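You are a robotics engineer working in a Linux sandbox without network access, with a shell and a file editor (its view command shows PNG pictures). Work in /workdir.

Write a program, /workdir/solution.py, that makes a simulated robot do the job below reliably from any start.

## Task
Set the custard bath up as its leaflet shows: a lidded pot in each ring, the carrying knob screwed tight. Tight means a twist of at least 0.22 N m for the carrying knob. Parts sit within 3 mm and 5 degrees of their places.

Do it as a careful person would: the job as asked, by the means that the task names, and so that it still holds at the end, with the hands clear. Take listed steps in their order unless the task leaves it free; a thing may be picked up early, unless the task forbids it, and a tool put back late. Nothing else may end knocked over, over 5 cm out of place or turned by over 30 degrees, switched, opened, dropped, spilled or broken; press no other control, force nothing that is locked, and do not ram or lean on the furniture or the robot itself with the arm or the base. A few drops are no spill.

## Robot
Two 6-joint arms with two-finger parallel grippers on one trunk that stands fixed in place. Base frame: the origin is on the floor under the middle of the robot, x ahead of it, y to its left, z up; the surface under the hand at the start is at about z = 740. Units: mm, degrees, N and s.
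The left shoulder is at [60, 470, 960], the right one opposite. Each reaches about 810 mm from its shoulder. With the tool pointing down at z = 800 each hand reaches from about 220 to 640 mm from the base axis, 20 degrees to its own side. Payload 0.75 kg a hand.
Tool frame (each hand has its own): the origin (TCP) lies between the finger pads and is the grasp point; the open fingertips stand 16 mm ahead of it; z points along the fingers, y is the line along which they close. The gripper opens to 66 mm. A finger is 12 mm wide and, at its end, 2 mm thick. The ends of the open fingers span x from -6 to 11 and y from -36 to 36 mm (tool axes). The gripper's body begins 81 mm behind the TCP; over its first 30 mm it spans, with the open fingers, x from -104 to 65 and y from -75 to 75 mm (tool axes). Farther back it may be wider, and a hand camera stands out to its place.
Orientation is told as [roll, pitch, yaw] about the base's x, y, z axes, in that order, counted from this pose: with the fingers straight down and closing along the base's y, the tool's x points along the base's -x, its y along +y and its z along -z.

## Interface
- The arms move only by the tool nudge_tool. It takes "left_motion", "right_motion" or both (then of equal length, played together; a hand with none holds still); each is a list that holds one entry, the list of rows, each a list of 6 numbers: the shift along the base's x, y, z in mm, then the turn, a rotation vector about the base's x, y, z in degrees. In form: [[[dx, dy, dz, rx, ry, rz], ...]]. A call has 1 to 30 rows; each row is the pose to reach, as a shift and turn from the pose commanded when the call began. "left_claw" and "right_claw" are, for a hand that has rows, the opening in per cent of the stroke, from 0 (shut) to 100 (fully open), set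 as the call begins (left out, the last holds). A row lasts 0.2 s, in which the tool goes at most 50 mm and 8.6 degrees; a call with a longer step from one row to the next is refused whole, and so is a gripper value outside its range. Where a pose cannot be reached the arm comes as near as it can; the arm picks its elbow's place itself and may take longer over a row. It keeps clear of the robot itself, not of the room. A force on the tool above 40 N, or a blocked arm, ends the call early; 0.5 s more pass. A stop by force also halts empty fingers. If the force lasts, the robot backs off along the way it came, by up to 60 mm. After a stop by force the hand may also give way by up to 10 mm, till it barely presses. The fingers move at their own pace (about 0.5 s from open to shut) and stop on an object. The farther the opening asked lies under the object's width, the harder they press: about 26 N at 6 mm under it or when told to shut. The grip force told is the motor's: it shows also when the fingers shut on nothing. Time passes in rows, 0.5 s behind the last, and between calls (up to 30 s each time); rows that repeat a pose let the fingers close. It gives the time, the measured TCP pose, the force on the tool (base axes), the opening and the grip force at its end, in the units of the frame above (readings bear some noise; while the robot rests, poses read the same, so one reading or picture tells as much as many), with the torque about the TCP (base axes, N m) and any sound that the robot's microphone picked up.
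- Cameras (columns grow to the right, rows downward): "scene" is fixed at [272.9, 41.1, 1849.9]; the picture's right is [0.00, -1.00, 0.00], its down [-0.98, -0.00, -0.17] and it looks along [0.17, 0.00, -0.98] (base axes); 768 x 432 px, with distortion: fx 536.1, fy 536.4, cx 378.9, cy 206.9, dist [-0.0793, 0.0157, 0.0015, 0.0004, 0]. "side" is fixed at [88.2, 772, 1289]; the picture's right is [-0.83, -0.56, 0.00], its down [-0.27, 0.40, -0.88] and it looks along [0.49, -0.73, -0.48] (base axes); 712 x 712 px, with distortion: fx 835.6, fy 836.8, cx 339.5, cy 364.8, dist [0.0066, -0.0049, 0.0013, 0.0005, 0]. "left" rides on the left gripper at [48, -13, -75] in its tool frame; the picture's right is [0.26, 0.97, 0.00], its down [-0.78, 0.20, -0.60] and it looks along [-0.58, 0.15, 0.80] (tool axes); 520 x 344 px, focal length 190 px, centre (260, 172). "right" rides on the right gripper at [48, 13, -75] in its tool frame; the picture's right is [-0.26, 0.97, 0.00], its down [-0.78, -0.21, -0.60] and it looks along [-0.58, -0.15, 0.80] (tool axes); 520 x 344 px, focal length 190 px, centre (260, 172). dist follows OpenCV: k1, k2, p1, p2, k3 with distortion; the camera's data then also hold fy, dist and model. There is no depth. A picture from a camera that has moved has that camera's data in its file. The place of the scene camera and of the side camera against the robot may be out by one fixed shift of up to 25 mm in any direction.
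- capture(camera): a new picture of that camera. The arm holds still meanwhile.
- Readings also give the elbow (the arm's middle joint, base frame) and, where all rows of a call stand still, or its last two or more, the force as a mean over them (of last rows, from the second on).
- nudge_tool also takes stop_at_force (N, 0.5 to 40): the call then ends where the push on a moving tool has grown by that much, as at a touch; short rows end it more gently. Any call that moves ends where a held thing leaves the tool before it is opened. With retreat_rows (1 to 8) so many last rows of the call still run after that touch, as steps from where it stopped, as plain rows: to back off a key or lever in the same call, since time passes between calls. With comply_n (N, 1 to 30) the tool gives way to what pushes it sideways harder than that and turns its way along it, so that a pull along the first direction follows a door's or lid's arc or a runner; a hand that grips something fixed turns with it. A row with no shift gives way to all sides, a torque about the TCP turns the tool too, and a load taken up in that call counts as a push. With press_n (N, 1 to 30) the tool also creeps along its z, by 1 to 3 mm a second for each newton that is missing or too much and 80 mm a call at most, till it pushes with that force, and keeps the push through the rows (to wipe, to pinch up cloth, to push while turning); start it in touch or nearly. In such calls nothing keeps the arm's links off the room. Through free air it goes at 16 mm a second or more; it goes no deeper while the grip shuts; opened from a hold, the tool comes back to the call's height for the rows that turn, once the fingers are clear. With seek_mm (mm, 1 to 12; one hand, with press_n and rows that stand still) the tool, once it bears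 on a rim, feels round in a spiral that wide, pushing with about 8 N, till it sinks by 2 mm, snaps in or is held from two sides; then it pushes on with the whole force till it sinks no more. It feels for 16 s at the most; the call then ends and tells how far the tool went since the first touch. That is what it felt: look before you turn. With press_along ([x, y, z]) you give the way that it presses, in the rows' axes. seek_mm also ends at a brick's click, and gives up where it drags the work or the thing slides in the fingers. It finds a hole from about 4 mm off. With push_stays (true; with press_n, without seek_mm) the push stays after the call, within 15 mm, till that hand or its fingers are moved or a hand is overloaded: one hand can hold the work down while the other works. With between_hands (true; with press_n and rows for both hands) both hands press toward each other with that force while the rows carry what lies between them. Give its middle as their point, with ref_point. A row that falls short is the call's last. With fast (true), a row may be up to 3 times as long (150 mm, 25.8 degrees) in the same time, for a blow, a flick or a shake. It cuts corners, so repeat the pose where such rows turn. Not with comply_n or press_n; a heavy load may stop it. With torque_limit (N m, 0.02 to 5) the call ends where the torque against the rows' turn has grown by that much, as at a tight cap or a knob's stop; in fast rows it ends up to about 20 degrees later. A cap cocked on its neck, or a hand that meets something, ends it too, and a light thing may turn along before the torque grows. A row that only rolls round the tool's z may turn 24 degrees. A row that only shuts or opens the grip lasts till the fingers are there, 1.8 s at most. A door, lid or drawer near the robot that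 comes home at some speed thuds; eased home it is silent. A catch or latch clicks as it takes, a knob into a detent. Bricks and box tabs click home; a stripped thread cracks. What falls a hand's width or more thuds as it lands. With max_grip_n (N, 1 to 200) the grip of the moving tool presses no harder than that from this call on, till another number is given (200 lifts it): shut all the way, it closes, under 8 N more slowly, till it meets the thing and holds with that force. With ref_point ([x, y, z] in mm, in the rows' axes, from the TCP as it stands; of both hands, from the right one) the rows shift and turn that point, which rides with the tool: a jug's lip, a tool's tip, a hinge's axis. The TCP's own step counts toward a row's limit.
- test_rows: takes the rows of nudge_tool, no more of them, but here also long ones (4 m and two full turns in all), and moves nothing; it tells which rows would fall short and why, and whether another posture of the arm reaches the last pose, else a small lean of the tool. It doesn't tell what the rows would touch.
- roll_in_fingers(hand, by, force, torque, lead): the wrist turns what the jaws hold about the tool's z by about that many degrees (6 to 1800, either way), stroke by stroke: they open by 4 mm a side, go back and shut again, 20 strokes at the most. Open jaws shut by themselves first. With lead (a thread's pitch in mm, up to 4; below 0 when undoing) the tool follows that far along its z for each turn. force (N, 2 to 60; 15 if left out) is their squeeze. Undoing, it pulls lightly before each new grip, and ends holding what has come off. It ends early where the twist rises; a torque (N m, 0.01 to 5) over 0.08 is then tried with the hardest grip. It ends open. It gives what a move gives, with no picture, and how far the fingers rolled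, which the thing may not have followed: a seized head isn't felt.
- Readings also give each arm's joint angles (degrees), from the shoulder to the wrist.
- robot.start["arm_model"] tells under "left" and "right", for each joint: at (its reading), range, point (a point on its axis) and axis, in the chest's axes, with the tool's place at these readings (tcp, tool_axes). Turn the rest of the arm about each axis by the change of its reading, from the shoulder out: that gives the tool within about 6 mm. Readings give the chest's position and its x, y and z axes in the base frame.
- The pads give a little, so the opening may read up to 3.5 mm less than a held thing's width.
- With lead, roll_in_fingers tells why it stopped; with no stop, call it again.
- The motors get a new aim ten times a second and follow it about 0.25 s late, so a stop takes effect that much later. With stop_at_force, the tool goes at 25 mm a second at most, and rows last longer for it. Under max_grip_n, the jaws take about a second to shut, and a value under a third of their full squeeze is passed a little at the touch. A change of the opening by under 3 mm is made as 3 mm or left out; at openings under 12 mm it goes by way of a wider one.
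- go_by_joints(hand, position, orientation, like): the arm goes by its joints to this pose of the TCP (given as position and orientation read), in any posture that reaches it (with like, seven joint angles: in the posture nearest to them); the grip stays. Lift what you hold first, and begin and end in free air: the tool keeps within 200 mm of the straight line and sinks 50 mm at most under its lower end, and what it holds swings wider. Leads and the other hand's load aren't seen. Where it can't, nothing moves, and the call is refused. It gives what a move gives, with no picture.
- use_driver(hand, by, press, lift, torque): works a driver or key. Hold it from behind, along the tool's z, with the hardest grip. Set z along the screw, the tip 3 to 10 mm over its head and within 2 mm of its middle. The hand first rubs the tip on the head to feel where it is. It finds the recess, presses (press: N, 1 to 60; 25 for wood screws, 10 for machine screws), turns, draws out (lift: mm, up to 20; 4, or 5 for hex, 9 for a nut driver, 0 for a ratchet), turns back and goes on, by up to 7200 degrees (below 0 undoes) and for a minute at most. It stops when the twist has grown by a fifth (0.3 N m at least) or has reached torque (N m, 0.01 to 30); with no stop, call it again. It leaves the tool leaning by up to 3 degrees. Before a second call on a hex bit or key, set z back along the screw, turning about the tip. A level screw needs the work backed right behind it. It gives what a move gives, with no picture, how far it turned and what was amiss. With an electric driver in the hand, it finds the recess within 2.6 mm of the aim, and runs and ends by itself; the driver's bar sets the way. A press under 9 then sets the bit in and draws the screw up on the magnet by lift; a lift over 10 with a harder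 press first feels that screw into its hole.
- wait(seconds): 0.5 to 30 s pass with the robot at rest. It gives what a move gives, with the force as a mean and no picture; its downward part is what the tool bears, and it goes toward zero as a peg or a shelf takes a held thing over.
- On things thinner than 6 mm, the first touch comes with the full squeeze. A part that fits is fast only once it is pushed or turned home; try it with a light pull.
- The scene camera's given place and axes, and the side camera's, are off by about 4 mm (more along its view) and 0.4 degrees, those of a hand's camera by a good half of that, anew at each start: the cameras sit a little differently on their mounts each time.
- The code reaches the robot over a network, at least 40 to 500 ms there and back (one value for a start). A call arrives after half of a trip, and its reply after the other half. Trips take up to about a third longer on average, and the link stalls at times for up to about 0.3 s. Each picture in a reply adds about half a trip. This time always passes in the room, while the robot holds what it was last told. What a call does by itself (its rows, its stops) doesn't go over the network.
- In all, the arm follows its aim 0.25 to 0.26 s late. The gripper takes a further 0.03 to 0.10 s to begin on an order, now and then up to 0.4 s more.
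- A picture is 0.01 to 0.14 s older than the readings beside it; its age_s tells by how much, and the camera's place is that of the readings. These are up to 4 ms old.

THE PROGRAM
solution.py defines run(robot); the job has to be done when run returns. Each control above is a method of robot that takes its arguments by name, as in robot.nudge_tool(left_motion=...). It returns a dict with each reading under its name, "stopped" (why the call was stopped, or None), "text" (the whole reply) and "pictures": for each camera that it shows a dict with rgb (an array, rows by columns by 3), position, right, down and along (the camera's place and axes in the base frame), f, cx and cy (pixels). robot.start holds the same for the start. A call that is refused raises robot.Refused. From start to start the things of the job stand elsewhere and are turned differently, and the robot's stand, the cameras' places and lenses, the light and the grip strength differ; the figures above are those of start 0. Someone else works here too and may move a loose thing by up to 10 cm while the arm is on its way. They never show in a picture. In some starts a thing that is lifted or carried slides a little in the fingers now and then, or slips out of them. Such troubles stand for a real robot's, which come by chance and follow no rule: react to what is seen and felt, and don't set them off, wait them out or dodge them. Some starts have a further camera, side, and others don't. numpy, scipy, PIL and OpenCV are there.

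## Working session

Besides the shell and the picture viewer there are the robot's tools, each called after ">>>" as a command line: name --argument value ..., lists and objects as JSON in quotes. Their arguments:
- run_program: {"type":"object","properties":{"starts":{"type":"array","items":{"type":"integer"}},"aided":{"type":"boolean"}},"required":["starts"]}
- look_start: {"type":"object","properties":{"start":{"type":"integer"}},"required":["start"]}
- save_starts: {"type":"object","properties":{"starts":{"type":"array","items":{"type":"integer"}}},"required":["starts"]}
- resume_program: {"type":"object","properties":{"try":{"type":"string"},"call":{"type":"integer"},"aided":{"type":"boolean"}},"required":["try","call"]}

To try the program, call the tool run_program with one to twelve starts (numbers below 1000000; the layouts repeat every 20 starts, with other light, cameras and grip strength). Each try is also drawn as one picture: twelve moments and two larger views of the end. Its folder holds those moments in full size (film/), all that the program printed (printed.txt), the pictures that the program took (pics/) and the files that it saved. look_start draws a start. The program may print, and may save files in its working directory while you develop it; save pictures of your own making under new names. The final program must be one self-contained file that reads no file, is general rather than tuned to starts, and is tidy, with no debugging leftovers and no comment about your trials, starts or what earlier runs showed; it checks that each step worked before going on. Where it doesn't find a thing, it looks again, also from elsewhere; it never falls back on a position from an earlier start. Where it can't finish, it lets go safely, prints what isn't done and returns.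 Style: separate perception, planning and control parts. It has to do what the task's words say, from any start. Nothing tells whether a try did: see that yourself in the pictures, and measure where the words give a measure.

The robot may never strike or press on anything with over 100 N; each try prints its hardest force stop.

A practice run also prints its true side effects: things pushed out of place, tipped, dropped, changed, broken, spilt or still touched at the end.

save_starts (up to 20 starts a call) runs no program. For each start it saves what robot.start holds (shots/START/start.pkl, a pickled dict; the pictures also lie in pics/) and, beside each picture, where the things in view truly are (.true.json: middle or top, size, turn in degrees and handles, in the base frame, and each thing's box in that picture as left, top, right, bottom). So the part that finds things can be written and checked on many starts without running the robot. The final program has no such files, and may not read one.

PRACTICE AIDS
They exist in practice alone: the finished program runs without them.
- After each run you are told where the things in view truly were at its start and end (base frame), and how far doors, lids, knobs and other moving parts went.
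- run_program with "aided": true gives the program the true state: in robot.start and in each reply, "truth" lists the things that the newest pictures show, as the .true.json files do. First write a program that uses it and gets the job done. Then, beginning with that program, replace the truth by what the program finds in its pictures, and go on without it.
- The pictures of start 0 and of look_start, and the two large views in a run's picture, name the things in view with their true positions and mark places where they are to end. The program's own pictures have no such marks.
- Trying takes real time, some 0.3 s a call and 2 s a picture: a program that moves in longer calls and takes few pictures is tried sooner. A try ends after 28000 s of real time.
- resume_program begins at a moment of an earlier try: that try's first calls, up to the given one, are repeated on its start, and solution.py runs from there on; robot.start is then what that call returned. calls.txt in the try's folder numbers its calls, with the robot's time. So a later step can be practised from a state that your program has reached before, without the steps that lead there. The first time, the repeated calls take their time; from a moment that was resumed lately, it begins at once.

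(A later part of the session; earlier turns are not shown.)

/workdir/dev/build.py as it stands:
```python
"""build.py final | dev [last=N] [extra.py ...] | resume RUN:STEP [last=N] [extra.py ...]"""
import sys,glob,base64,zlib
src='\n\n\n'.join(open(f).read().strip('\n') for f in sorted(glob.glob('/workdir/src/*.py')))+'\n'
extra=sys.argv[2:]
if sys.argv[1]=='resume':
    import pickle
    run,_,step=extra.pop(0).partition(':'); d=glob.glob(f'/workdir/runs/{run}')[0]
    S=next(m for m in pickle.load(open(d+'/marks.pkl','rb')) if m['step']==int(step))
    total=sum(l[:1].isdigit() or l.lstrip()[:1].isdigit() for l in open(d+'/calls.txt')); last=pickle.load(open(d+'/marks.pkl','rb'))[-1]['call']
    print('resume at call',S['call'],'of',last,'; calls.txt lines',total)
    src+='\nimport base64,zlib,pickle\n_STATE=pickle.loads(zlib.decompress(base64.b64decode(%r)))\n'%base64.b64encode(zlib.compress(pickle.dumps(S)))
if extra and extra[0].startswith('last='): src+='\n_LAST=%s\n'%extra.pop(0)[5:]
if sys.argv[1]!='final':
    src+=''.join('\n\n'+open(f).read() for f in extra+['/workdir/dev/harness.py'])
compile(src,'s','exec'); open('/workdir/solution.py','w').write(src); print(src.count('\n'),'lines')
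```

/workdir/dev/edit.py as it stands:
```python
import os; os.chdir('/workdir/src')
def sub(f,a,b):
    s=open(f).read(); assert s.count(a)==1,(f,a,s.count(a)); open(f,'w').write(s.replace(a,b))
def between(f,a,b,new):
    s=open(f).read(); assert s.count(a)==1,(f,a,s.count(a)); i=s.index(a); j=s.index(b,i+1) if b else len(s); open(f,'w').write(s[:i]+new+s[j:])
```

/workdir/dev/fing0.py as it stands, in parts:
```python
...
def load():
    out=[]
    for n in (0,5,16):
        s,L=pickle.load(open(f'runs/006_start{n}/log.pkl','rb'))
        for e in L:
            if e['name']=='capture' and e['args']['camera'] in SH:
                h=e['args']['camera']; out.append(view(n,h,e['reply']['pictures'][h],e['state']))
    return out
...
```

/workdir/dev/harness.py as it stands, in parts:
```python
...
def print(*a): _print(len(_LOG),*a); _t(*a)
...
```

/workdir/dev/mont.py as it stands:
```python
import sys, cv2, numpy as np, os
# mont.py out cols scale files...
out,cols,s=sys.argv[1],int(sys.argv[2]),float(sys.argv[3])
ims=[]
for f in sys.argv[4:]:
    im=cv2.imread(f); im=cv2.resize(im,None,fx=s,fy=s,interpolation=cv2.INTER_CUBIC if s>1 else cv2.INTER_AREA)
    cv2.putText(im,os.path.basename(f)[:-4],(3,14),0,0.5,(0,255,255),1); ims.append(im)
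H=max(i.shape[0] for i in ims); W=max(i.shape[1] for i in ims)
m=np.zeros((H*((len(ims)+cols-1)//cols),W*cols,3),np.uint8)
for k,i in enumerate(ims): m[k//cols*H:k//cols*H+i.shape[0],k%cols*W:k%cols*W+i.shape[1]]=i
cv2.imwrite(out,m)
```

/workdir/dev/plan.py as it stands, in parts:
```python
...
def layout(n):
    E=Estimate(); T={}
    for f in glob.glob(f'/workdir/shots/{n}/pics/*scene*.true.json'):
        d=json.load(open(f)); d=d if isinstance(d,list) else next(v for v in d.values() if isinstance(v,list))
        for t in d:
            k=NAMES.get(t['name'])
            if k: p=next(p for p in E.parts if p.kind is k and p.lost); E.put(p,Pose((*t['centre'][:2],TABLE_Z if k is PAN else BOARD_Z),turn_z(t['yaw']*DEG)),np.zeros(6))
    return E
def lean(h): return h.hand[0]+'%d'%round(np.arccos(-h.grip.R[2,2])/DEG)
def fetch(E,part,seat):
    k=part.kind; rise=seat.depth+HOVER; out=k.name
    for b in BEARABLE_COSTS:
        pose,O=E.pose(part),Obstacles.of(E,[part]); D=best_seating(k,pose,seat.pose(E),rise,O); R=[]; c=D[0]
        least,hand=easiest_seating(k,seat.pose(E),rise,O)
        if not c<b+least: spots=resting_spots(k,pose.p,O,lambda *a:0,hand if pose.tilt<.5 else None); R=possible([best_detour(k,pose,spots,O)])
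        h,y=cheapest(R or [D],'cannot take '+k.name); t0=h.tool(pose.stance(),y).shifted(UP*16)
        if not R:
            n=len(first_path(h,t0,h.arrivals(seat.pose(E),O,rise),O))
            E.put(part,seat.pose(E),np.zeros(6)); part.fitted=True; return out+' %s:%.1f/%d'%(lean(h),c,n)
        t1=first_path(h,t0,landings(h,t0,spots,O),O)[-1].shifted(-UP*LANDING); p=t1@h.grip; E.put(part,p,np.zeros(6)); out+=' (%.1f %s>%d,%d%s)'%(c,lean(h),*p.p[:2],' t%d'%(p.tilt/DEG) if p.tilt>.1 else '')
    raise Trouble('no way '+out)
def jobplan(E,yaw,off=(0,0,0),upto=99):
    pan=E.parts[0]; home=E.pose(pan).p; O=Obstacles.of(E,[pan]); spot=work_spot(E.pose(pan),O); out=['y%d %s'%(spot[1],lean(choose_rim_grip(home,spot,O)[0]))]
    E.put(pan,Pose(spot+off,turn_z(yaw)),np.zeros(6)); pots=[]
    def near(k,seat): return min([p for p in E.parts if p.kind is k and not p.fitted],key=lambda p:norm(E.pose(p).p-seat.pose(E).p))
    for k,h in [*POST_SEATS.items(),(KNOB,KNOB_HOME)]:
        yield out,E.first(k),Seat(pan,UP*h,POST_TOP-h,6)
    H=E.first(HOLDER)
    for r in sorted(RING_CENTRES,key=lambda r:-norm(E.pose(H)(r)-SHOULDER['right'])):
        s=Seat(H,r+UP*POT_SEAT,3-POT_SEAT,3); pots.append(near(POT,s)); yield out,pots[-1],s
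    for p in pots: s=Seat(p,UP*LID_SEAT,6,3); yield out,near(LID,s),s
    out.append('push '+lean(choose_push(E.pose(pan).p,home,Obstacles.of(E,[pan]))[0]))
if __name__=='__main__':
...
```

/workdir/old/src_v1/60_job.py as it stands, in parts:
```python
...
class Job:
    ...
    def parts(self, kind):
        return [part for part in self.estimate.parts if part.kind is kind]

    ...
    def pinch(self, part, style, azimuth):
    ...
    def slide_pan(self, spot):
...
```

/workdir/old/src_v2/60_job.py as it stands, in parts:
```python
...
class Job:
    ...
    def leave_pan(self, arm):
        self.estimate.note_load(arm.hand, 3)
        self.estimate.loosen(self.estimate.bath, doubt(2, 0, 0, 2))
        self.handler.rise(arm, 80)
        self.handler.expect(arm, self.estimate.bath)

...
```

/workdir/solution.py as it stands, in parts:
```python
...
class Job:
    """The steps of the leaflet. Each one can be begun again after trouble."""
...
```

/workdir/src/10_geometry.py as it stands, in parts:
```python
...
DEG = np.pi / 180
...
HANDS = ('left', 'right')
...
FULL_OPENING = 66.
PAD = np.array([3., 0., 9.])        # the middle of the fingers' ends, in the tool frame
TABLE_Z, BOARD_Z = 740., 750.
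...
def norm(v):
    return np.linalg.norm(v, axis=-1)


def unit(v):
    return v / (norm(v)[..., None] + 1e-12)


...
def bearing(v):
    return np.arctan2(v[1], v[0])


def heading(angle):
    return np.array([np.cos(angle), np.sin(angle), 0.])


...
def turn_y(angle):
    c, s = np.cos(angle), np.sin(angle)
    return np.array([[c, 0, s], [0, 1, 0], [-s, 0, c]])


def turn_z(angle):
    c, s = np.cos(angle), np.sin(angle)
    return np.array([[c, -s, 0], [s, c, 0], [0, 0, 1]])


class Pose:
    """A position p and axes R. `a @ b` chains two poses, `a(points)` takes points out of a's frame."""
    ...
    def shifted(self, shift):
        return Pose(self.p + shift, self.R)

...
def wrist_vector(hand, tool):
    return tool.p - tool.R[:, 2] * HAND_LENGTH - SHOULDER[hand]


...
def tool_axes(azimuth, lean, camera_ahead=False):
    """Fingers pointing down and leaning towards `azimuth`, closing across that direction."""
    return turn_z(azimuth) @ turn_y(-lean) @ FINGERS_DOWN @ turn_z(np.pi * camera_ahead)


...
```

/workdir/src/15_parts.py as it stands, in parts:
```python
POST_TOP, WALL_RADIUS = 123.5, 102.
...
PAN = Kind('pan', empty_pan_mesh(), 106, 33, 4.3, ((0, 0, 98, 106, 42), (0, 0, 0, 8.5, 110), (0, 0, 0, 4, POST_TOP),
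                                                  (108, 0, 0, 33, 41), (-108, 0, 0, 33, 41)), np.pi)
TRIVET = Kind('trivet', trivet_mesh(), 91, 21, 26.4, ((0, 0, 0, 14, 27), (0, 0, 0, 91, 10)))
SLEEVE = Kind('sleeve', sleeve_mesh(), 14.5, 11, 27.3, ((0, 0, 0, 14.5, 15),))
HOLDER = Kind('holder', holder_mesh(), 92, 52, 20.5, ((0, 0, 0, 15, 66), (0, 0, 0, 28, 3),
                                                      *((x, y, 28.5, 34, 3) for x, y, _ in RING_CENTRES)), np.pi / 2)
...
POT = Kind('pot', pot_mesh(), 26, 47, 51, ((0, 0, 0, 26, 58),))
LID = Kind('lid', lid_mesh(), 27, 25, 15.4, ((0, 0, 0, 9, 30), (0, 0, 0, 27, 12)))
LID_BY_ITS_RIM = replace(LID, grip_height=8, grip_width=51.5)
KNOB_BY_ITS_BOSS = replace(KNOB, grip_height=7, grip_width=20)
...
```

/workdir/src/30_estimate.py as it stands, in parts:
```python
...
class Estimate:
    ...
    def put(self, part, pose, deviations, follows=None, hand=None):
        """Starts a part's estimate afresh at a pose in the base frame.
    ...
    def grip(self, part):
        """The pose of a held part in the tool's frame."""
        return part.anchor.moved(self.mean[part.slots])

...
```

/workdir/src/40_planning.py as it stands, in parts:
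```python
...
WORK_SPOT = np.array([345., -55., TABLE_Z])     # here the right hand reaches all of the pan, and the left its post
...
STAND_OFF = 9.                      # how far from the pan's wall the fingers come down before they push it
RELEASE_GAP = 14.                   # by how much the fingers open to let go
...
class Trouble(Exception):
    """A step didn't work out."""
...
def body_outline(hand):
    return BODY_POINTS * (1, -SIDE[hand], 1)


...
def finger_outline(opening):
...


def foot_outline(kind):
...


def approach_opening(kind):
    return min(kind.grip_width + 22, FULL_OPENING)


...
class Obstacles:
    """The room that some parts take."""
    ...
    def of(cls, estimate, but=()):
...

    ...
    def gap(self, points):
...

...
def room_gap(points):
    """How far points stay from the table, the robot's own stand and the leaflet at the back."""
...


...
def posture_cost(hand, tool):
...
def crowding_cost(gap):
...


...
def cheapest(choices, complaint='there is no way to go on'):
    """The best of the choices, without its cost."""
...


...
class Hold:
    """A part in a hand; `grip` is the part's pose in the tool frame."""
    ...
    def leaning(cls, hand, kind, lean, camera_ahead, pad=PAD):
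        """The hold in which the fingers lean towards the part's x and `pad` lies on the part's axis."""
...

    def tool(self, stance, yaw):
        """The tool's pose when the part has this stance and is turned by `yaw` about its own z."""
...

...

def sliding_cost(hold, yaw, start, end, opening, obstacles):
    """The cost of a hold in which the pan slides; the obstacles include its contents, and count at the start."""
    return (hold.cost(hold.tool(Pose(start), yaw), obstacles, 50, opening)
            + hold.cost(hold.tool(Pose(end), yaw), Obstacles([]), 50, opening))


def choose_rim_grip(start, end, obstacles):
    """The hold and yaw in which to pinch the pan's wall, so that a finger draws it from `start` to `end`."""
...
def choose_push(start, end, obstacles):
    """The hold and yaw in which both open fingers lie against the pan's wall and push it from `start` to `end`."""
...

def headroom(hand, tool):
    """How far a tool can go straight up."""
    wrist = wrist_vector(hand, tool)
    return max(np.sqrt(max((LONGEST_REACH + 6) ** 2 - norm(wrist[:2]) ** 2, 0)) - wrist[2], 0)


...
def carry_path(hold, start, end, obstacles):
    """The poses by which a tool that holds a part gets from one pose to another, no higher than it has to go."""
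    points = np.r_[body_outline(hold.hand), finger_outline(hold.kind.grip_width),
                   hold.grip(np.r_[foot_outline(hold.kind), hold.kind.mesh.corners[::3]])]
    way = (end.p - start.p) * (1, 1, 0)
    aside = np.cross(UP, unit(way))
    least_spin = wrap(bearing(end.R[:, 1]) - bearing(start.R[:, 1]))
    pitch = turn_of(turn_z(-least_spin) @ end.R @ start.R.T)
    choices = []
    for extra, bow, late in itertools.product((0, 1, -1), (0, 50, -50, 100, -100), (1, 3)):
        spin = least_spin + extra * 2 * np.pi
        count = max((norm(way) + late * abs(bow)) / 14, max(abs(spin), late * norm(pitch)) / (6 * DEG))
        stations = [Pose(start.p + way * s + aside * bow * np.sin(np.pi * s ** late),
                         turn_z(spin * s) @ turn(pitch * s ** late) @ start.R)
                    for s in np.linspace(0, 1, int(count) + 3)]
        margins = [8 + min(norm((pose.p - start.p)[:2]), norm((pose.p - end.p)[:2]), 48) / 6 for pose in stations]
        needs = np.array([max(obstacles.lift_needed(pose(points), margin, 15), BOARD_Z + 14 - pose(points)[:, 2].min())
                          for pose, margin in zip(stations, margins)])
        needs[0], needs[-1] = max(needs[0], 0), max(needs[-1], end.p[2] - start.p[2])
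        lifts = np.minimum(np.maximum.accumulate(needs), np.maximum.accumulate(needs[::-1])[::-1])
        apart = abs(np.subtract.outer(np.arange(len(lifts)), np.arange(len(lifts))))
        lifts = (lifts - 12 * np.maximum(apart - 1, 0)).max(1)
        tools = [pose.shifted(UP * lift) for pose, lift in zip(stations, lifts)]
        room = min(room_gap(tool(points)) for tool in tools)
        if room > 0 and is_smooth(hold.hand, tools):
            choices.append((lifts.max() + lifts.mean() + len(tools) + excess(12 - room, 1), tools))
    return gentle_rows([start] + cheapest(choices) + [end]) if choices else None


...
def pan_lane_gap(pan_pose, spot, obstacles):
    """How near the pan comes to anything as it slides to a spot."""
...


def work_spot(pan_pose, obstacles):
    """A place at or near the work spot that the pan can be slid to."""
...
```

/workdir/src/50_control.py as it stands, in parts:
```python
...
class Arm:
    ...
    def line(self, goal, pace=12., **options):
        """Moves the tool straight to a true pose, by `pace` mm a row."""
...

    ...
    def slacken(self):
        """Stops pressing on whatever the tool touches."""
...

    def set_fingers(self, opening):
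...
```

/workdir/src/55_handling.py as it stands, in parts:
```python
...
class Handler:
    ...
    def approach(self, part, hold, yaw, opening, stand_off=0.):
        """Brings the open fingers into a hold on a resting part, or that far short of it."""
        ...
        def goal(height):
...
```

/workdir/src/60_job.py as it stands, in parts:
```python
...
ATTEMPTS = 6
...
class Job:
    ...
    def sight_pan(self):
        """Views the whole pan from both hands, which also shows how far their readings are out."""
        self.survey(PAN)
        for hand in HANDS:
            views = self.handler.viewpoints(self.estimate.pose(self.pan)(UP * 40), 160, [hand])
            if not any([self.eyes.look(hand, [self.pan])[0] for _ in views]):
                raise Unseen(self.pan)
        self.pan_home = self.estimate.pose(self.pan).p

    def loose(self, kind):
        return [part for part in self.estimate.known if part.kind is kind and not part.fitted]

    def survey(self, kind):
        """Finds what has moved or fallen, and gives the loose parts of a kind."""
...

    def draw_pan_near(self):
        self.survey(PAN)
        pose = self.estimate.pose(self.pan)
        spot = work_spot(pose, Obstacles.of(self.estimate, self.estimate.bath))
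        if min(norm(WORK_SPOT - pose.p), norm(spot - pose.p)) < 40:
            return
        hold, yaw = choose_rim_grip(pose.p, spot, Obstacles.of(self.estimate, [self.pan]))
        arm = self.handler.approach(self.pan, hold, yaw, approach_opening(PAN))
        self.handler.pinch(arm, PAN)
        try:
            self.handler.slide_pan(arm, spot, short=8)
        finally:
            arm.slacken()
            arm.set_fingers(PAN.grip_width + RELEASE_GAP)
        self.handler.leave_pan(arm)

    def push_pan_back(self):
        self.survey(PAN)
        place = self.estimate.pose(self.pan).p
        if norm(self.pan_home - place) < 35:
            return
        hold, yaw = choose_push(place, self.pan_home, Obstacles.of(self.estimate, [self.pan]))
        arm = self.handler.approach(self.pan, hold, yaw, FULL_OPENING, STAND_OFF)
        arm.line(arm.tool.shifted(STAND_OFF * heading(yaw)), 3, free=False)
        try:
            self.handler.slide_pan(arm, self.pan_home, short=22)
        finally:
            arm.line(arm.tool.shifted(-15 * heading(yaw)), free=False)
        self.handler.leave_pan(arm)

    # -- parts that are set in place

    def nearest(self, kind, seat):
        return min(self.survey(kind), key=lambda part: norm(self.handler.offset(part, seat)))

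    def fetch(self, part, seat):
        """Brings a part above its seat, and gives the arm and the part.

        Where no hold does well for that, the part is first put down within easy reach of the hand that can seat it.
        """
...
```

```bash
cd /workdir/dev && cat > panmap.py <<'E'
"""panmap.py layout : where can the pan be drawn from, and pushed back to"""
from plan import *
n=int(sys.argv[1]); E=layout(n); pan=E.parts[0]; R=E.pose(pan).R; O=Obstacles.of(E,[pan])
ys=range(90,-131,-30); print('    ',*['%9d'%y for y in ys])
for x in range(660,360,-20):
    row=[]
    for y in ys:
        pose=Pose((x,y,TABLE_Z),R)
        if pan_lane_gap(pose,pose.p,O)<0: row.append('.'); continue
        spot=work_spot(pose,O)
        try: a=lean(choose_rim_grip(pose.p,spot,O)[0])
        except Trouble: a='---'
        try: b=lean(choose_push(spot,pose.p,Obstacles([]))[0])
        except Trouble: b='---'
        row.append(a+'/'+b)
    print(x,' ',*['%9s'%r for r in row])
E
python panmap.py 2; python - <<'E'
from plan import *
E=layout(2); pan=E.parts[0]; O=Obstacles.of(E,[pan]); start=np.array([621,-5,740.]); end=work_spot(Pose(start,E.pose(pan).R),O); print(end)
inward=unit(start-end)
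for hand,l,ahead,quarter in itertools.product(HANDS,range(20,71,10),(False,True),(1,-1)):
    yaw=bearing(inward)+quarter*np.pi/2; side=tool_axes(yaw,0,ahead)[:,1]@inward
    hold=Hold.leaning(hand,PAN,l*DEG,ahead,PAD+(0,side*WALL_RADIUS,0)); out=[]
    for p in (start,end):
        t=hold.tool(Pose(p),yaw); body=t(body_outline(hand)); 
        out+=['reach %.0f post %.1f obst %.0f room %.0f pan %.0f |'%(norm(wrist_vector(hand,t)),posture_cost(hand,t),O.gap(body),room_gap(body),Obstacles([(PAN,t@hold.grip)]).gap(body))]
    if norm(wrist_vector(hand,hold.tool(Pose(start),yaw)))<610: print(hand,l,ahead,quarter,*out)
E
```

```text
            90        60        30         0       -30       -60       -90      -120
660           .         .   ---/---   ---/---   ---/---   ---/---   ---/---         .
640           .         .   ---/---   ---/---   ---/---   ---/---         .         .
620           .         .   l30/---   ---/---   ---/---   r20/r15         .         .
600           .         .   l25/---   ---/---   r25/---   r20/r10         .         .
580           .   l20/---   l25/---   r30/r10   r20/r10   r15/r10         .         .
560           .   l20/r15   l20/r10   r20/r10    r15/r5    r10/r5    r10/r0         .
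540           .         .   l20/r10    r15/r5    r10/r5     r5/r0         .         .
520           .         .    l15/r5    r10/r0     r5/r0     r5/r0         .         .
500           .         .    r10/r5     r5/r0     r5/r0     r0/r0         .         .
480           .         .     r5/r0     r0/r5     r0/r0     r0/r0         .         .
460           .         .     r0/r5     r0/r5     r0/r5     r0/r0         .         .
440           .         .    r0/r10     r0/r0     r0/r5     r0/r0         .         .
420           .    r0/---    r0/---     r0/r5     r0/r5     r0/r0         .         .
400           .    r0/---    r0/---    r0/r15     r0/r5     r0/r0         .         .
380      r5/r10    r0/r10    r0/r15    r0/---     r0/r5     r0/r0     r5/r5         .
[345. -55. 740.]
left 30 False -1 reach 592 post inf obst 100 room 73 pan 25 | reach 473 post 1.3 obst 100 room 5 pan 25 |
left 30 True -1 reach 588 post inf obst 52 room 70 pan 30 | reach 468 post 1.9 obst 100 room 1 pan 30 |
left 40 False -1 reach 569 post inf obst 100 room 58 pan 33 | reach 444 post inf obst 100 room -7 pan 33 |
left 40 True -1 reach 566 post inf obst 38 room 45 pan 41 | reach 440 post inf obst 100 room -12 pan 41 |
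left 50 False -1 reach 551 post 1.8 obst 87 room 42 pan 33 | reach 421 post inf obst 100 room -20 pan 33 |
left 50 True -1 reach 549 post 1.8 obst 20 room 19 pan 26 | reach 418 post inf obst 100 room -25 pan 26 |
left 60 False -1 reach 539 post inf obst 67 room 23 pan 18 | reach 405 post inf obst 100 room -25 pan 18 |
left 60 True -1 reach 538 post inf obst 23 room -7 pan 10 | reach 403 post 5.6 obst 100 room -28 pan 10 |
left 70 False -1 reach 534 post inf obst 43 room 4 pan 2 | reach 398 post inf obst 100 room -31 pan 2 |
left 70 True -1 reach 533 post inf obst 33 room -35 pan -3 | reach 398 post 6.3 obst 100 room -35 pan -3 |
right 20 False 1 reach 606 post inf obst 94 room 88 pan 19 | reach 384 post 0.6 obst 100 room 15 pan 19 |
right 20 True 1 reach 604 post inf obst 48 room 95 pan 21 | reach 380 post 0.7 obst 100 room 12 pan 21 |
right 30 False 1 reach 591 post inf obst 84 room 73 pan 25 | reach 359 post 1.6 obst 100 room 5 pan 25 |
right 30 True 1 reach 589 post inf obst 24 room 70 pan 30 | reach 356 post 1.7 obst 100 room 3 pan 30 |
right 40 False 1 reach 579 post inf obst 78 room 58 pan 33 | reach 340 post 2.1 obst 100 room 4 pan 33 |
right 40 True 1 reach 578 post inf obst 1 room 45 pan 41 | reach 337 post 2.0 obst 100 room 5 pan 41 |
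right 50 False 1 reach 571 post inf obst 59 room 42 pan 33 | reach 326 post 2.5 obst 100 room 3 pan 33 |
right 50 True 1 reach 570 post inf obst -1 room 19 pan 26 | reach 324 post 2.4 obst 100 room 3 pan 26 |
right 60 False 1 reach 568 post inf obst 33 room 23 pan 18 | reach 319 post 3.6 obst 99 room 4 pan 18 |
right 60 True 1 reach 567 post inf obst 3 room -7 pan 10 | reach 319 post 2.7 obst 96 room -7 pan 10 |
right 70 False 1 reach 568 post inf obst 15 room 4 pan 2 | reach 321 post inf obst 95 room 4 pan 2 |
right 70 True 1 reach 569 post inf obst 10 room -35 pan -3 | reach 322 post 2.9 obst 93 room -35 pan -3 |
```

```bash
cd /workdir && for d in runs/01[78]_* runs/020_* runs/023_*; do [ -f $d/trace.txt ] && awk -v d=$d '/placed/{k=$3" "$4; if(k in F) print d, F[k], " -> ", $0; else F[k]=$0}' $d/trace.txt; done | sed 's/runs\///; s/  */ /g' | cut -c1-150 | head -40
cd dev && cat > moved.py <<'E'
"""moved.py layouts: can each part still be fetched after a move of up to 100 mm"""
from plan import *
import copy
for n in map(int,sys.argv[1:]):
    E=layout(n); seen={}
    for out,part,seat in jobplan(E,-88*DEG):
        pose=E.pose(part); bad=[]; ok=0
        for r,a in [(100,a) for a in range(0,360,45)]+[(65,a) for a in (-20,20)]:
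            p=pose.shifted(r*heading((a+7*n)*DEG))
            if Obstacles.of(E,[part]).gap(p(foot_outline(part.kind)))<2 or p.p[0]+part.kind.radius>745: continue
            E.put(part,p,np.zeros(6))
            try: fetch(E,part,seat); ok+=1
            except Trouble as e: bad.append('%d,%d gap%d'%(*p.p[:2],Obstacles.of(E,[part]).gap(p(foot_outline(part.kind))))+('' if 'cannot take' in str(e) else ' noway'))
            part.fitted=False
        E.put(part,pose,np.zeros(6)); fetch(E,part,seat)
        print(n,part.kind.name,pose.p[:2].round(),'ok',ok,'BAD' if bad else '',*bad,flush=True)
E
(OMP_NUM_THREADS=1 timeout 560 python moved.py 9 > /tmp/m9.txt & OMP_NUM_THREADS=1 timeout 560 python moved.py 2 > /tmp/m2.txt; wait); cat /tmp/m9.txt /tmp/m2.txt
```

```text
017_start2 5 placed pot 9 [ 446.7 -252.4 750. ] 0 -> 278 placed pot 9 [ 474.4 -246.9 750. ] 0
017_start7 5 placed knob 11 [ 640.8 -248. 750. ] 28 -> 156 placed knob 11 [ 569.2 -321.6 750. ] 28
017_start8 5 placed pan 0 [471.6 -1.7 740. ] 84 -> 522 placed pan 0 [747.5 247.5 740. ] 68
017_start8 5 placed pan 0 [471.6 -1.7 740. ] 84 -> 551 placed pan 0 [335.9 -24.1 740. ] 80
017_start8 5 placed lid 5 [434.7 380.3 750. ] 0 -> 551 placed lid 5 [676.9 228. 750. ] 0
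017_start8 5 placed lid 5 [434.7 380.3 750. ] 0 -> 568 placed lid 5 [627.1 195.6 750. ] 0
017_start8 5 placed pan 0 [471.6 -1.7 740. ] 84 -> 622 placed pan 0 [755.3 248.6 740. ] 128
017_start8 5 placed pan 0 [471.6 -1.7 740. ] 84 -> 624 placed pan 0 [345. -25.5 740. ] 84
018_start11 5 placed knob 11 [ 667.7 -250.3 750. ] 20 -> 159 placed knob 11 [ 628. -317.4 750. ] 12
018_start15 5 placed pot 10 [ 455.1 -232.1 750. ] 0 -> 276 placed pot 10 [ 468.2 -272.5 750. ] 0
018_start16 5 placed pot 10 [ 486.6 -236.7 750. ] 0 -> 280 placed pot 10 [ 484.1 -256.9 750. ] 0
020_start11 5 placed knob 11 [ 667.7 -250.3 750. ] 20 -> 189 placed knob 11 [ 584. -317.4 750. ] 16
023_start22 5 placed sleeve 6 [618.5 194.5 750. ] 0 -> 101 placed sleeve 6 [620.5 262.5 750. ] 0
023_start23 5 placed holder 12 [ 614.4 -372.6 750. ] 4 -> 136 placed holder 12 [ 593.6 -355.3 750. ] 0
023_start27 5 placed sleeve 6 [598.4 193.1 750. ] 0 -> 99 placed sleeve 6 [618. 267.2 750. ] 0
9 trivet [598. 330.] ok 2 BAD 643,419 gap82 645,374 gap76
9 sleeve [635. 185.] ok 6 BAD 665,89 gap100 724,139 gap100 730,215 gap100
9 holder [ 624. -385.] ok 1 
9 knob [ 656. -235.] ok 4 BAD 701,-145 gap100 703,-190 gap100
9 pot [ 471. -228.] ok 4 
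9 pot [ 556. -229.] ok 9 
9 pot [ 470. -313.] ok 8 
9 pot [ 469. -398.] ok 10 
9 lid [452. 190.] ok 5 
9 lid [527. 185.] ok 8 
9 lid [452. 275.] ok 7 
9 lid [452. 360.] ok 10 
2 trivet [588. 345.] ok 1 BAD 639,430 gap79 652,338 gap42 641,381 gap78
2 sleeve [608. 197.] ok 7 BAD 705,221 gap100 693,145 gap100
2 holder [ 606. -387.] ok 1 BAD 630,-484 gap75
2 knob [ 630. -236.] ok 6 BAD 681,-150 gap100 715,-287 gap100
2 pot [ 445. -238.] ok 4 
2 pot [ 530. -235.] ok 9 
2 pot [ 449. -323.] ok 9 
2 pot [ 452. -408.] ok 10 
2 lid [427. 223.] ok 4 
2 lid [500. 209.] ok 8 
2 lid [436. 307.] ok 8 
2 lid [446. 392.] ok 10 
```

```bash
cd /workdir/dev && python - <<'E'
from edit import *
f='40_planning.py'
between(f,"def sliding_cost(","def headroom(",'''def wall_hold(hand, axes, x):
    """The hold in which the fingers' ends are at the height of the pan's wall, at that place on its x axis."""
    return Hold(hand, PAN, Pose((x, 0, PAN.grip_height) - axes @ PAD, axes).inverse)


def drawing_holds():
    """Holds, each with a cost, in which the fingers pinch the pan's flared wall to draw the pan along x."""
    return [(wall_hold(hand, turn_y(slant * DEG) @ tool_axes(side * np.pi / 2, lean * DEG, ahead), WALL_RADIUS),
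             (lean / 30) ** 2) for hand, lean, slant, side, ahead
            in itertools.product(HANDS, range(0, 51, 5), (0, 10, 20), (1, -1), (False, True))]


def pushing_holds():
    """Holds, each with a cost, in which both open fingers lie against the pan's wall to push the pan along x."""
    holds = [wall_hold(hand, tool_axes(0, lean * DEG, True), -PAN.radius) for hand in HANDS
             for lean in range(-10, 36, 5)]
    return [(replace(hold, grip=hold.grip @ Pose(R=turn_z(askew * DEG))), abs(askew) / 3)
            for hold in holds for askew in (0, 8, -8, 16, -16)]


def best_slide(holds, opening, pan_pose, goal, obstacles):
    """Hold, yaw and end of the best stretch by which the pan can slide towards a goal: all the way, if it can."""
    start, yaw, choices = pan_pose.p, bearing(goal - pan_pose.p), []
    handles = Obstacles([(PAN_HANDLES, pan_pose)])
    for hold, cost in holds:
        first = hold.tool(Pose(start - STAND_OFF * heading(yaw)), yaw)
        cost += hold.cost(first, obstacles, 50, opening) + crowding_cost(handles.gap(first(finger_outline(opening))))
        for share in (1, .7, .4) if cost < np.inf else ():
            end = start + share * (goal - start)
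            at_end = hold.cost(hold.tool(Pose(end), yaw), Obstacles([]), 50, opening)
            choices.append((cost + at_end + 30 * (1 - share), hold, yaw, end))
    return cheapest(choices, 'no hand can slide the pan')


''')
sub(f,"""        room = min(room_gap(tool(points)) for tool in tools)
""","""        room = min(room_gap(tool(points)) for tool in tools) - min(room_gap(start(points)) - 4, 0)
""")
sub('15_parts.py',"LID_BY_ITS_RIM =","PAN_HANDLES = replace(PAN, columns=PAN.columns[-2:])\nLID_BY_ITS_RIM =")
f='60_job.py'
sub(f,"""        self.pan_home = self.estimate.pose(self.pan).p

    def loose""","""
    def loose""")
between(f,"    def draw_pan_near(self):","    # -- parts that are set in place",'''    def draw_pan_near(self):
        handler, estimate, opening = self.handler, self.estimate, approach_opening(PAN)
        for _ in range(ATTEMPTS):
            self.survey(PAN)
            pose = estimate.pose(self.pan)
            spot = work_spot(pose, Obstacles.of(estimate, estimate.bath))
            if min(norm(WORK_SPOT - pose.p), norm(spot - pose.p)) < 30:
                return
            hold, yaw, end = best_slide(drawing_holds(), opening, pose, spot, Obstacles.of(estimate, [self.pan]))
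            arm = handler.approach(self.pan, hold, yaw, opening)
            if self.pan_home is None:
                self.pan_home = estimate.pose(self.pan).p
            handler.pinch(arm, PAN)
            try:
                handler.slide_pan(arm, end, short=8)
            finally:
                arm.slacken()
                arm.set_fingers(PAN.grip_width + RELEASE_GAP)
            handler.leave_pan(arm)
        raise Trouble('the pan does not come within reach')

    def push_pan_back(self):
        handler, estimate, home = self.handler, self.estimate, self.pan_home
        for _ in range(ATTEMPTS):
            self.survey(PAN)
            pose = estimate.pose(self.pan)
            if home is None or norm(home - pose.p) < 35:
                return
            hold, yaw, end = best_slide(pushing_holds(), FULL_OPENING, pose, home, Obstacles.of(estimate, [self.pan]))
            arm = handler.approach(self.pan, hold, yaw, FULL_OPENING, STAND_OFF)
            arm.line(arm.tool.shifted(STAND_OFF * heading(yaw)), 3, free=False)
            try:
                handler.slide_pan(arm, end, short=22)
            finally:
                arm.line(arm.tool.shifted(-15 * heading(yaw)), free=False)
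            handler.leave_pan(arm)
        raise Trouble('the pan does not get back to where it stood')

''')
E
python - <<'E'
s=open('/workdir/dev/plan.py').read()
s=s.replace("def jobplan(",'''def legs(holds,opening,pose,goal,O,near):
    out=[]
    for _ in range(5):
        if norm(goal-pose.p)<near: return '+'.join(out)
        try: h,y,end=best_slide(holds,opening,pose,goal,O)
        except Trouble: break
        s=round(np.arcsin(abs(h.grip.R[1,2]))/DEG); out.append(lean(h)+('s%d'%s if s else '')); pose=Pose(end,pose.R)
    return '+'.join(out+['---%d'%norm(goal-pose.p)])
def jobplan(''')
s=s.replace("lean(choose_rim_grip(home,spot,O)[0])","legs(drawing_holds(),26,E.pose(pan),spot,O,30)").replace("lean(choose_push(E.pose(pan).p,home,Obstacles.of(E,[pan]))[0])","legs(pushing_holds(),66,E.pose(pan),home,Obstacles.of(E,[pan]),35)")
open('/workdir/dev/plan.py','w').write(s)
E
cat > panmap.py <<'E'
"""panmap.py layout : where can the pan be drawn from, and pushed back to"""
from plan import *
n=int(sys.argv[1]); E=layout(n); pan=E.parts[0]; R=E.pose(pan).R; O=Obstacles.of(E,[pan])
ys=range(70,-171,-40); print('    ',*['%18d'%y for y in ys]); t=time.time(); k=0
for x in range(670,230,-30):
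    row=[]
    for y in ys:
        pose=Pose((x,y,TABLE_Z),R)
        if pan_lane_gap(pose,pose.p,O)<0: row.append('.'); continue
        spot=work_spot(pose,O); k+=1
        row.append(legs(drawing_holds(),26,pose,spot,O,30)+'/'+(legs(pushing_holds(),66,Pose(spot,R),pose.p,Obstacles([]),35) if x>360 else ''))
    print(x,' ',*['%18s'%r for r in row])
print((time.time()-t)/k)
E
python panmap.py 2
```

```text
                     70                 30                -10                -50                -90               -130               -170
670    l36s20+r0/r15+r35     ---335/r10+r35     ---328/r10+r35  r28s20+r10/r5+r35   r22s10+r0/r5+r35                  .            r20/r10
640                    .  l36s20+r0/r10+r35   r25s20+r0/r5+r35   r22s10+r0/r5+r30                  .                  .                  .
610                    .         l30/r5+r30   r27s10+r0/r0+r30            r25/r15                  .                  .                  .
580           l20/r5+r30            l25/r15         r14s10/r10            r15/r10                  .                  .                  .
550                    .            l20/r10             r20/r5             r10/r5                  .                  .                  .
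520                    .             l15/r5             r10/r0              r5/r0                  .                  .                  .
490                    .             r15/r0              r5/r0              r5/r0                  .                  .                  .
460                    .              r5/r5              r0/r5              r0/r0                  .                  .                  .
430                    .              r0/r5              r0/r5              r0/r0                  .                  .                  .
400            r0/---136             r0/r10             r0/r10              r0/r0                  .                  .                  .
370        ---127/---127          r10/---88             r0/r10                  /            r15/r10                  .                  .
340              ---125/             ---85/             ---45/                  /             ---35/             ---75/                  .
310              ---129/             ---91/               r10/                r5/               l15/               l10/            l18s10/
280              ---140/               r10/                r0/                r5/               l20/               l15/               l25/
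250                  r5/                r0/                r0/               r10/               l20/               l20/               l25/
0.16748861412503827
```

```bash
cd /workdir/dev && python - <<'E'
from edit import *
f='40_planning.py'
between(f,"def best_slide(","def headroom(",'''def best_slide(holds, opening, pan_pose, goal, obstacles):
    """Hold, yaw and end of the best stretch by which the pan can slide towards a goal.

    It goes all the way if it can; else a part of the way, or a short way off at an angle.
    """
    start, way, choices = pan_pose.p, goal - pan_pose.p, []
    handles = Obstacles([(PAN_HANDLES, pan_pose)])
    for (hold, cost), veer in itertools.product(holds, (0, 30, -30)):
        yaw, shares = bearing(way) + veer * DEG, [min(.6, 80 / norm(way))] if veer else [1, .7, .4]
        first = hold.tool(Pose(start - STAND_OFF * heading(yaw)), yaw)
        cost += hold.cost(first, obstacles, 50, opening) + crowding_cost(handles.gap(first(finger_outline(opening))))
        for share in shares if cost < np.inf else []:
            end = start + share * norm(way) * heading(yaw)
            at_end = hold.cost(hold.tool(Pose(end), yaw), Obstacles([]), 50, opening)
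            choices.append((cost + at_end + 30 * norm(goal - end) / norm(way), hold, yaw, end))
    return cheapest(choices, 'no hand can slide the pan')


''')
E
(OMP_NUM_THREADS=1 python panmap.py 2 > /tmp/p2.txt & OMP_NUM_THREADS=1 timeout 560 python moved.py 2 9 > /tmp/m2.txt; wait); cat /tmp/p2.txt; grep BAD /tmp/m2.txt
```

```text
                     70                 30                -10                -50                -90               -130               -170
670    l36s20+r0/r15+r35     ---335/r10+r35     ---328/r10+r35  r28s20+r10/r5+r35   r22s10+r0/r5+r35                  .            r20/r10
640                    .  l36s20+r0/r10+r35   r25s20+r0/r5+r35   r22s10+r0/r5+r30                  .                  .                  .
610                    .         l30/r5+r30   r27s10+r0/r0+r30            r25/r15                  .                  .                  .
580           l20/r5+r30            l25/r15         r14s10/r10            r15/r10                  .                  .                  .
550                    .            l20/r10             r20/r5             r10/r5                  .                  .                  .
520                    .             l15/r5             r10/r0              r5/r0                  .                  .                  .
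490                    .             r15/r0              r5/r0              r5/r0                  .                  .                  .
460                    .              r5/r5              r0/r5              r0/r0                  .                  .                  .
430                    .              r0/r5              r0/r5              r0/r0                  .                  .                  .
400          r0/r5+---78             r0/r10             r0/r10              r0/r0                  .                  .                  .
370   r0+r5+r0/r10+---72         r10/r10+r5             r0/r10                  /            r15/r10                  .                  .
340              r0+r15/            r0+r15/                r0/                  /               l15/            l20+r0/                  .
310             r10+r10/             r5+r0/               r10/                r5/               l15/               l10/            l18s10/
280           r10+r0+r5/               r10/                r0/                r5/               l20/               l15/               l25/
250                  r5/                r0/                r0/               r10/               l20/               l20/               l25/
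0.4019264890186822
2 sleeve [608. 197.] ok 8 BAD 693,145 gap100
2 knob [ 630. -236.] ok 7 BAD 681,-150 gap100
9 sleeve [635. 185.] ok 6 BAD 665,89 gap100 724,139 gap100 730,215 gap100
9 knob [ 656. -235.] ok 4 BAD 701,-145 gap100 703,-190 gap100
```

```bash
cd /workdir && python dev/mont.py dev/a.png 2 1 runs/026_start42/pics/035_scene.png runs/026_start44/pics/020_scene.png runs/026_start42/pics/010_left.png runs/026_start42/pics/000_side.png; python - <<'E'
import json,glob
d=json.load(open(glob.glob('/workdir/shots/2/pics/*scene*.true.json')[0])); d=d if isinstance(d,list) else next(v for v in d.values() if isinstance(v,list))
for t in d:
    if 'board' in t['name'] or 'leaf' in t['name'] or 'card' in t['name']: print(t)
E
```

```text
{'name': 'pot board', 'centre': [549.0, -334.0, 745.0], 'size': [280.0, 280.0, 10.0], 'yaw': -88.0, 'tilt': 0, 'foot_top_z': [740.0, 750.0], 'box': [444, 116, 611, 262]}
{'name': 'trivet board', 'centre': [541.0, 310.0, 745.0], 'size': [280.0, 280.0, 10.0], 'yaw': -97.0, 'tilt': 0, 'foot_top_z': [740.0, 750.0], 'box': [163, 197, 306, 349]}
```

View /workdir/dev/a.png

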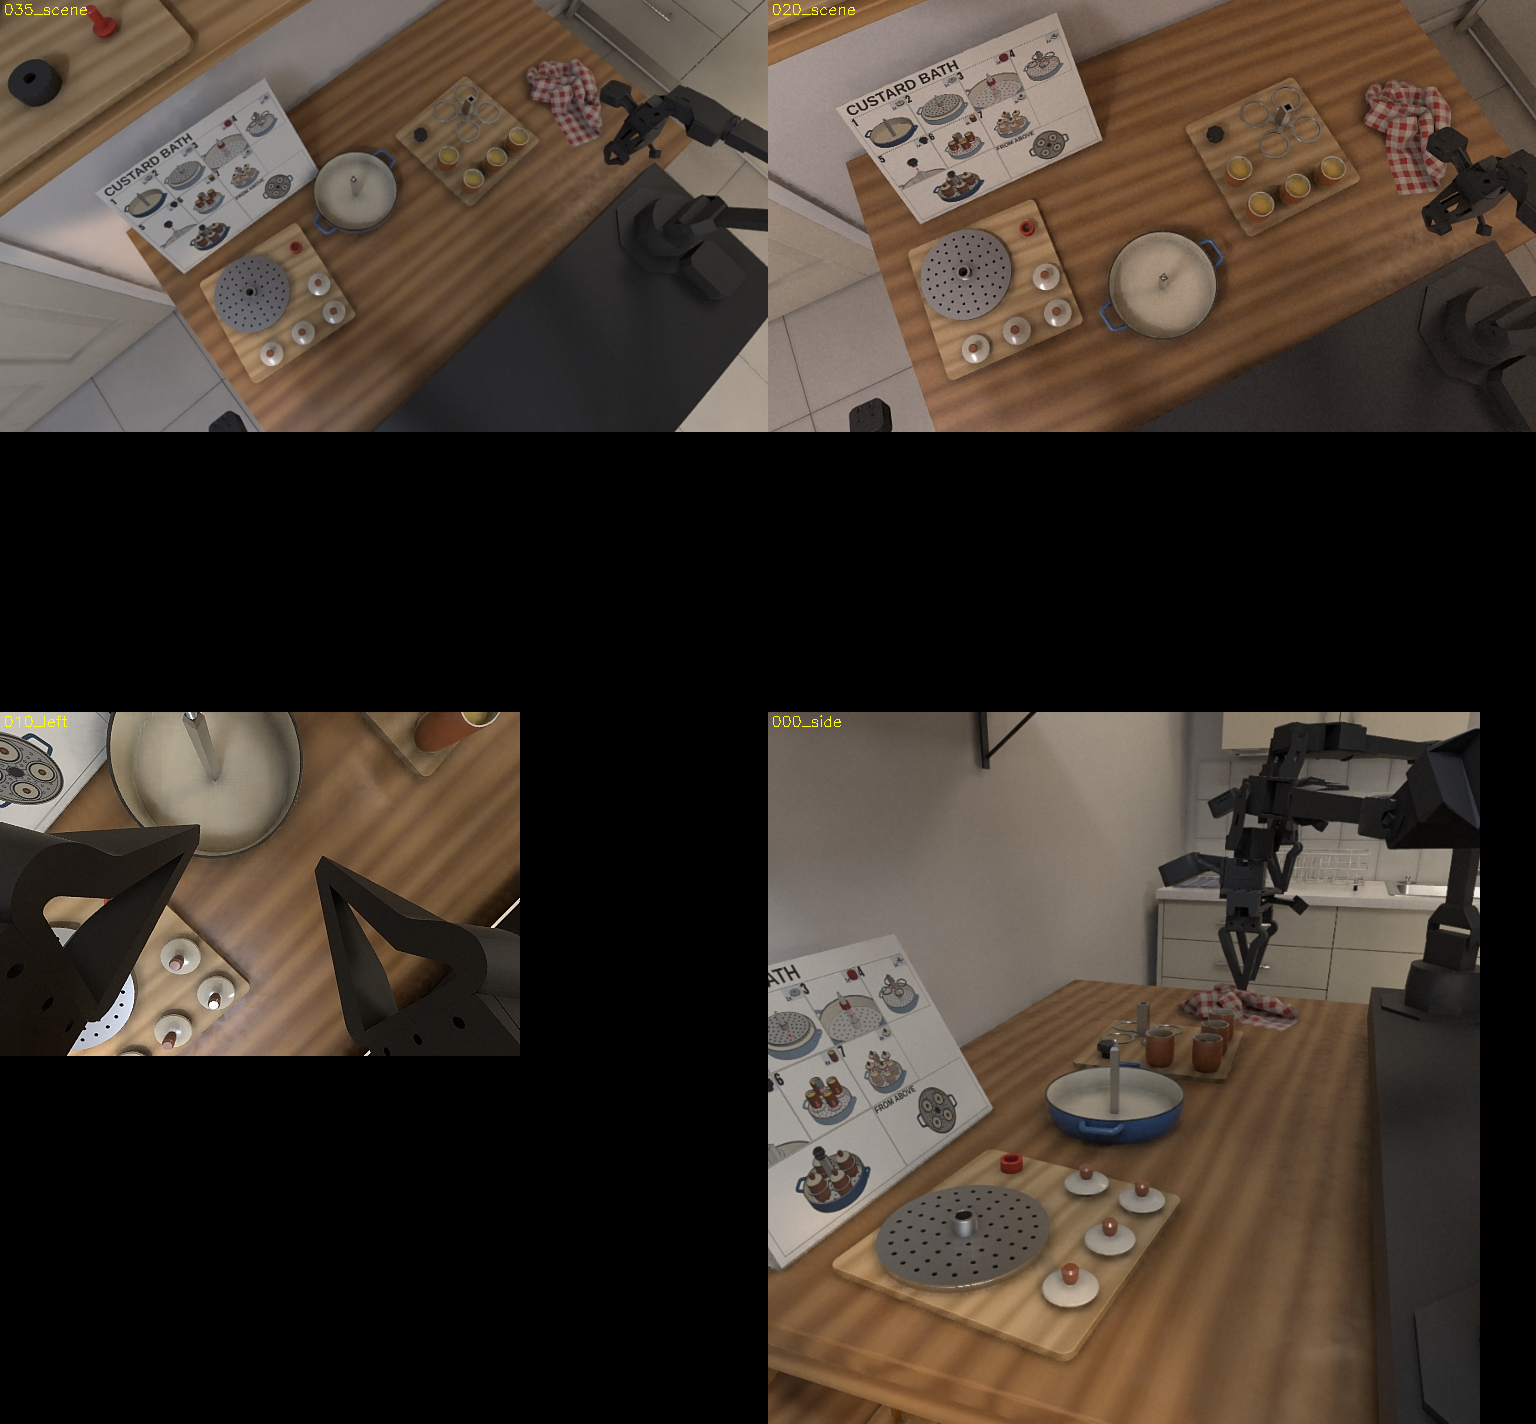

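```bash
cd /workdir/dev && cat > corner.py <<'E'
from plan import *
B={}
for n in range(20):
    for f in glob.glob(f'/workdir/shots/{n}/pics/*.true.json'):
        d=json.load(open(f)); d=d if isinstance(d,list) else next(v for v in d.values() if isinstance(v,list))
        for t in d:
            if 'board' in t['name']: B[n,t['name']]=Pose((*t['centre'][:2],BOARD_Z),turn_z((t['yaw']+90)*DEG))
for n in map(int,sys.argv[1:]):
    E=layout(n); res=[]
    for out,part,seat in jobplan(E,-88*DEG):
        k=part.kind
        if k is POT: break
        board=B.get((n,'trivet board' if k in (TRIVET,SLEEVE) else 'pot board')); m=140-k.radius*(.8 if k is HOLDER else 1)
        for s in (1,-1) if board else ():
            p=Pose(board((m,s*m,0)),E.pose(part).R)
            if Obstacles.of(E,[part]).gap(p(foot_outline(k)))<0: continue
            E.put(part,p,np.zeros(6))
            try: fetch(E,part,seat); res.append('ok')
            except Trouble as e: res.append('BAD %s %d,%d'%(k.name,*p.p[:2]))
        E.put(part,seat.pose(E),np.zeros(6)); part.fitted=True
    print(n,*res,flush=True)
E
(OMP_NUM_THREADS=1 python corner.py $(seq 0 9) > /tmp/c1.txt & OMP_NUM_THREADS=1 python corner.py $(seq 10 19) > /tmp/c2.txt; wait); cat /tmp/c1.txt /tmp/c2.txt
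```

```text
0 ok ok ok ok ok ok
1 ok ok ok
2 ok ok ok ok ok ok
3 ok ok ok ok ok ok
4 ok ok ok ok ok ok
5 ok ok ok ok ok ok
6 ok ok ok
7 ok ok ok
8 ok ok ok
9 ok ok ok ok ok ok
10 ok ok ok ok ok ok
11 ok ok ok ok ok ok
12 ok ok ok ok ok ok
13 ok ok ok ok ok ok
14 ok ok ok
15 ok ok ok
16 ok ok ok ok ok ok
17 ok ok ok ok ok ok
18 ok ok ok ok ok ok
19 ok ok ok ok ok ok
```

```bash
cd /workdir && cat > dev/x_slide.py <<'E'
def _slides(self):
    def to(x,y):
        self.pan_home=np.array([x,y,TABLE_Z]); self.push_pan_back(); print('pushed',x,y,'->',self.estimate.pose(self.pan).p[:2],round(self.estimate.pose(self.pan).yaw/DEG))
    def draw():
        self.draw_pan_near(); print('drawn',self.estimate.pose(self.pan).p[:2],round(self.estimate.pose(self.pan).yaw/DEG),'home',self.pan_home)
    def back():
        self.push_pan_back(); print('back',self.estimate.pose(self.pan).p[:2],round(self.estimate.pose(self.pan).yaw/DEG))
    yield 'ready', self.prepare
    yield 'find', self.sight_pan
    yield 'draw', draw
    yield 'back', back
    yield 'draw', draw
    yield 'far', partial(to,655,-35)
    yield 'draw', draw
    yield 'left', partial(to,385,45)
    yield 'draw', draw
Job.steps=_slides
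E
python dev/build.py dev dev/x_slide.py
```

```text
2384 lines
```

```bash
cd /workdir && sed -i 's/partial(to,655,-35)/partial(to,648,-48)/' dev/x_slide.py && python dev/build.py dev dev/x_slide.py
```

```text
2384 lines
```

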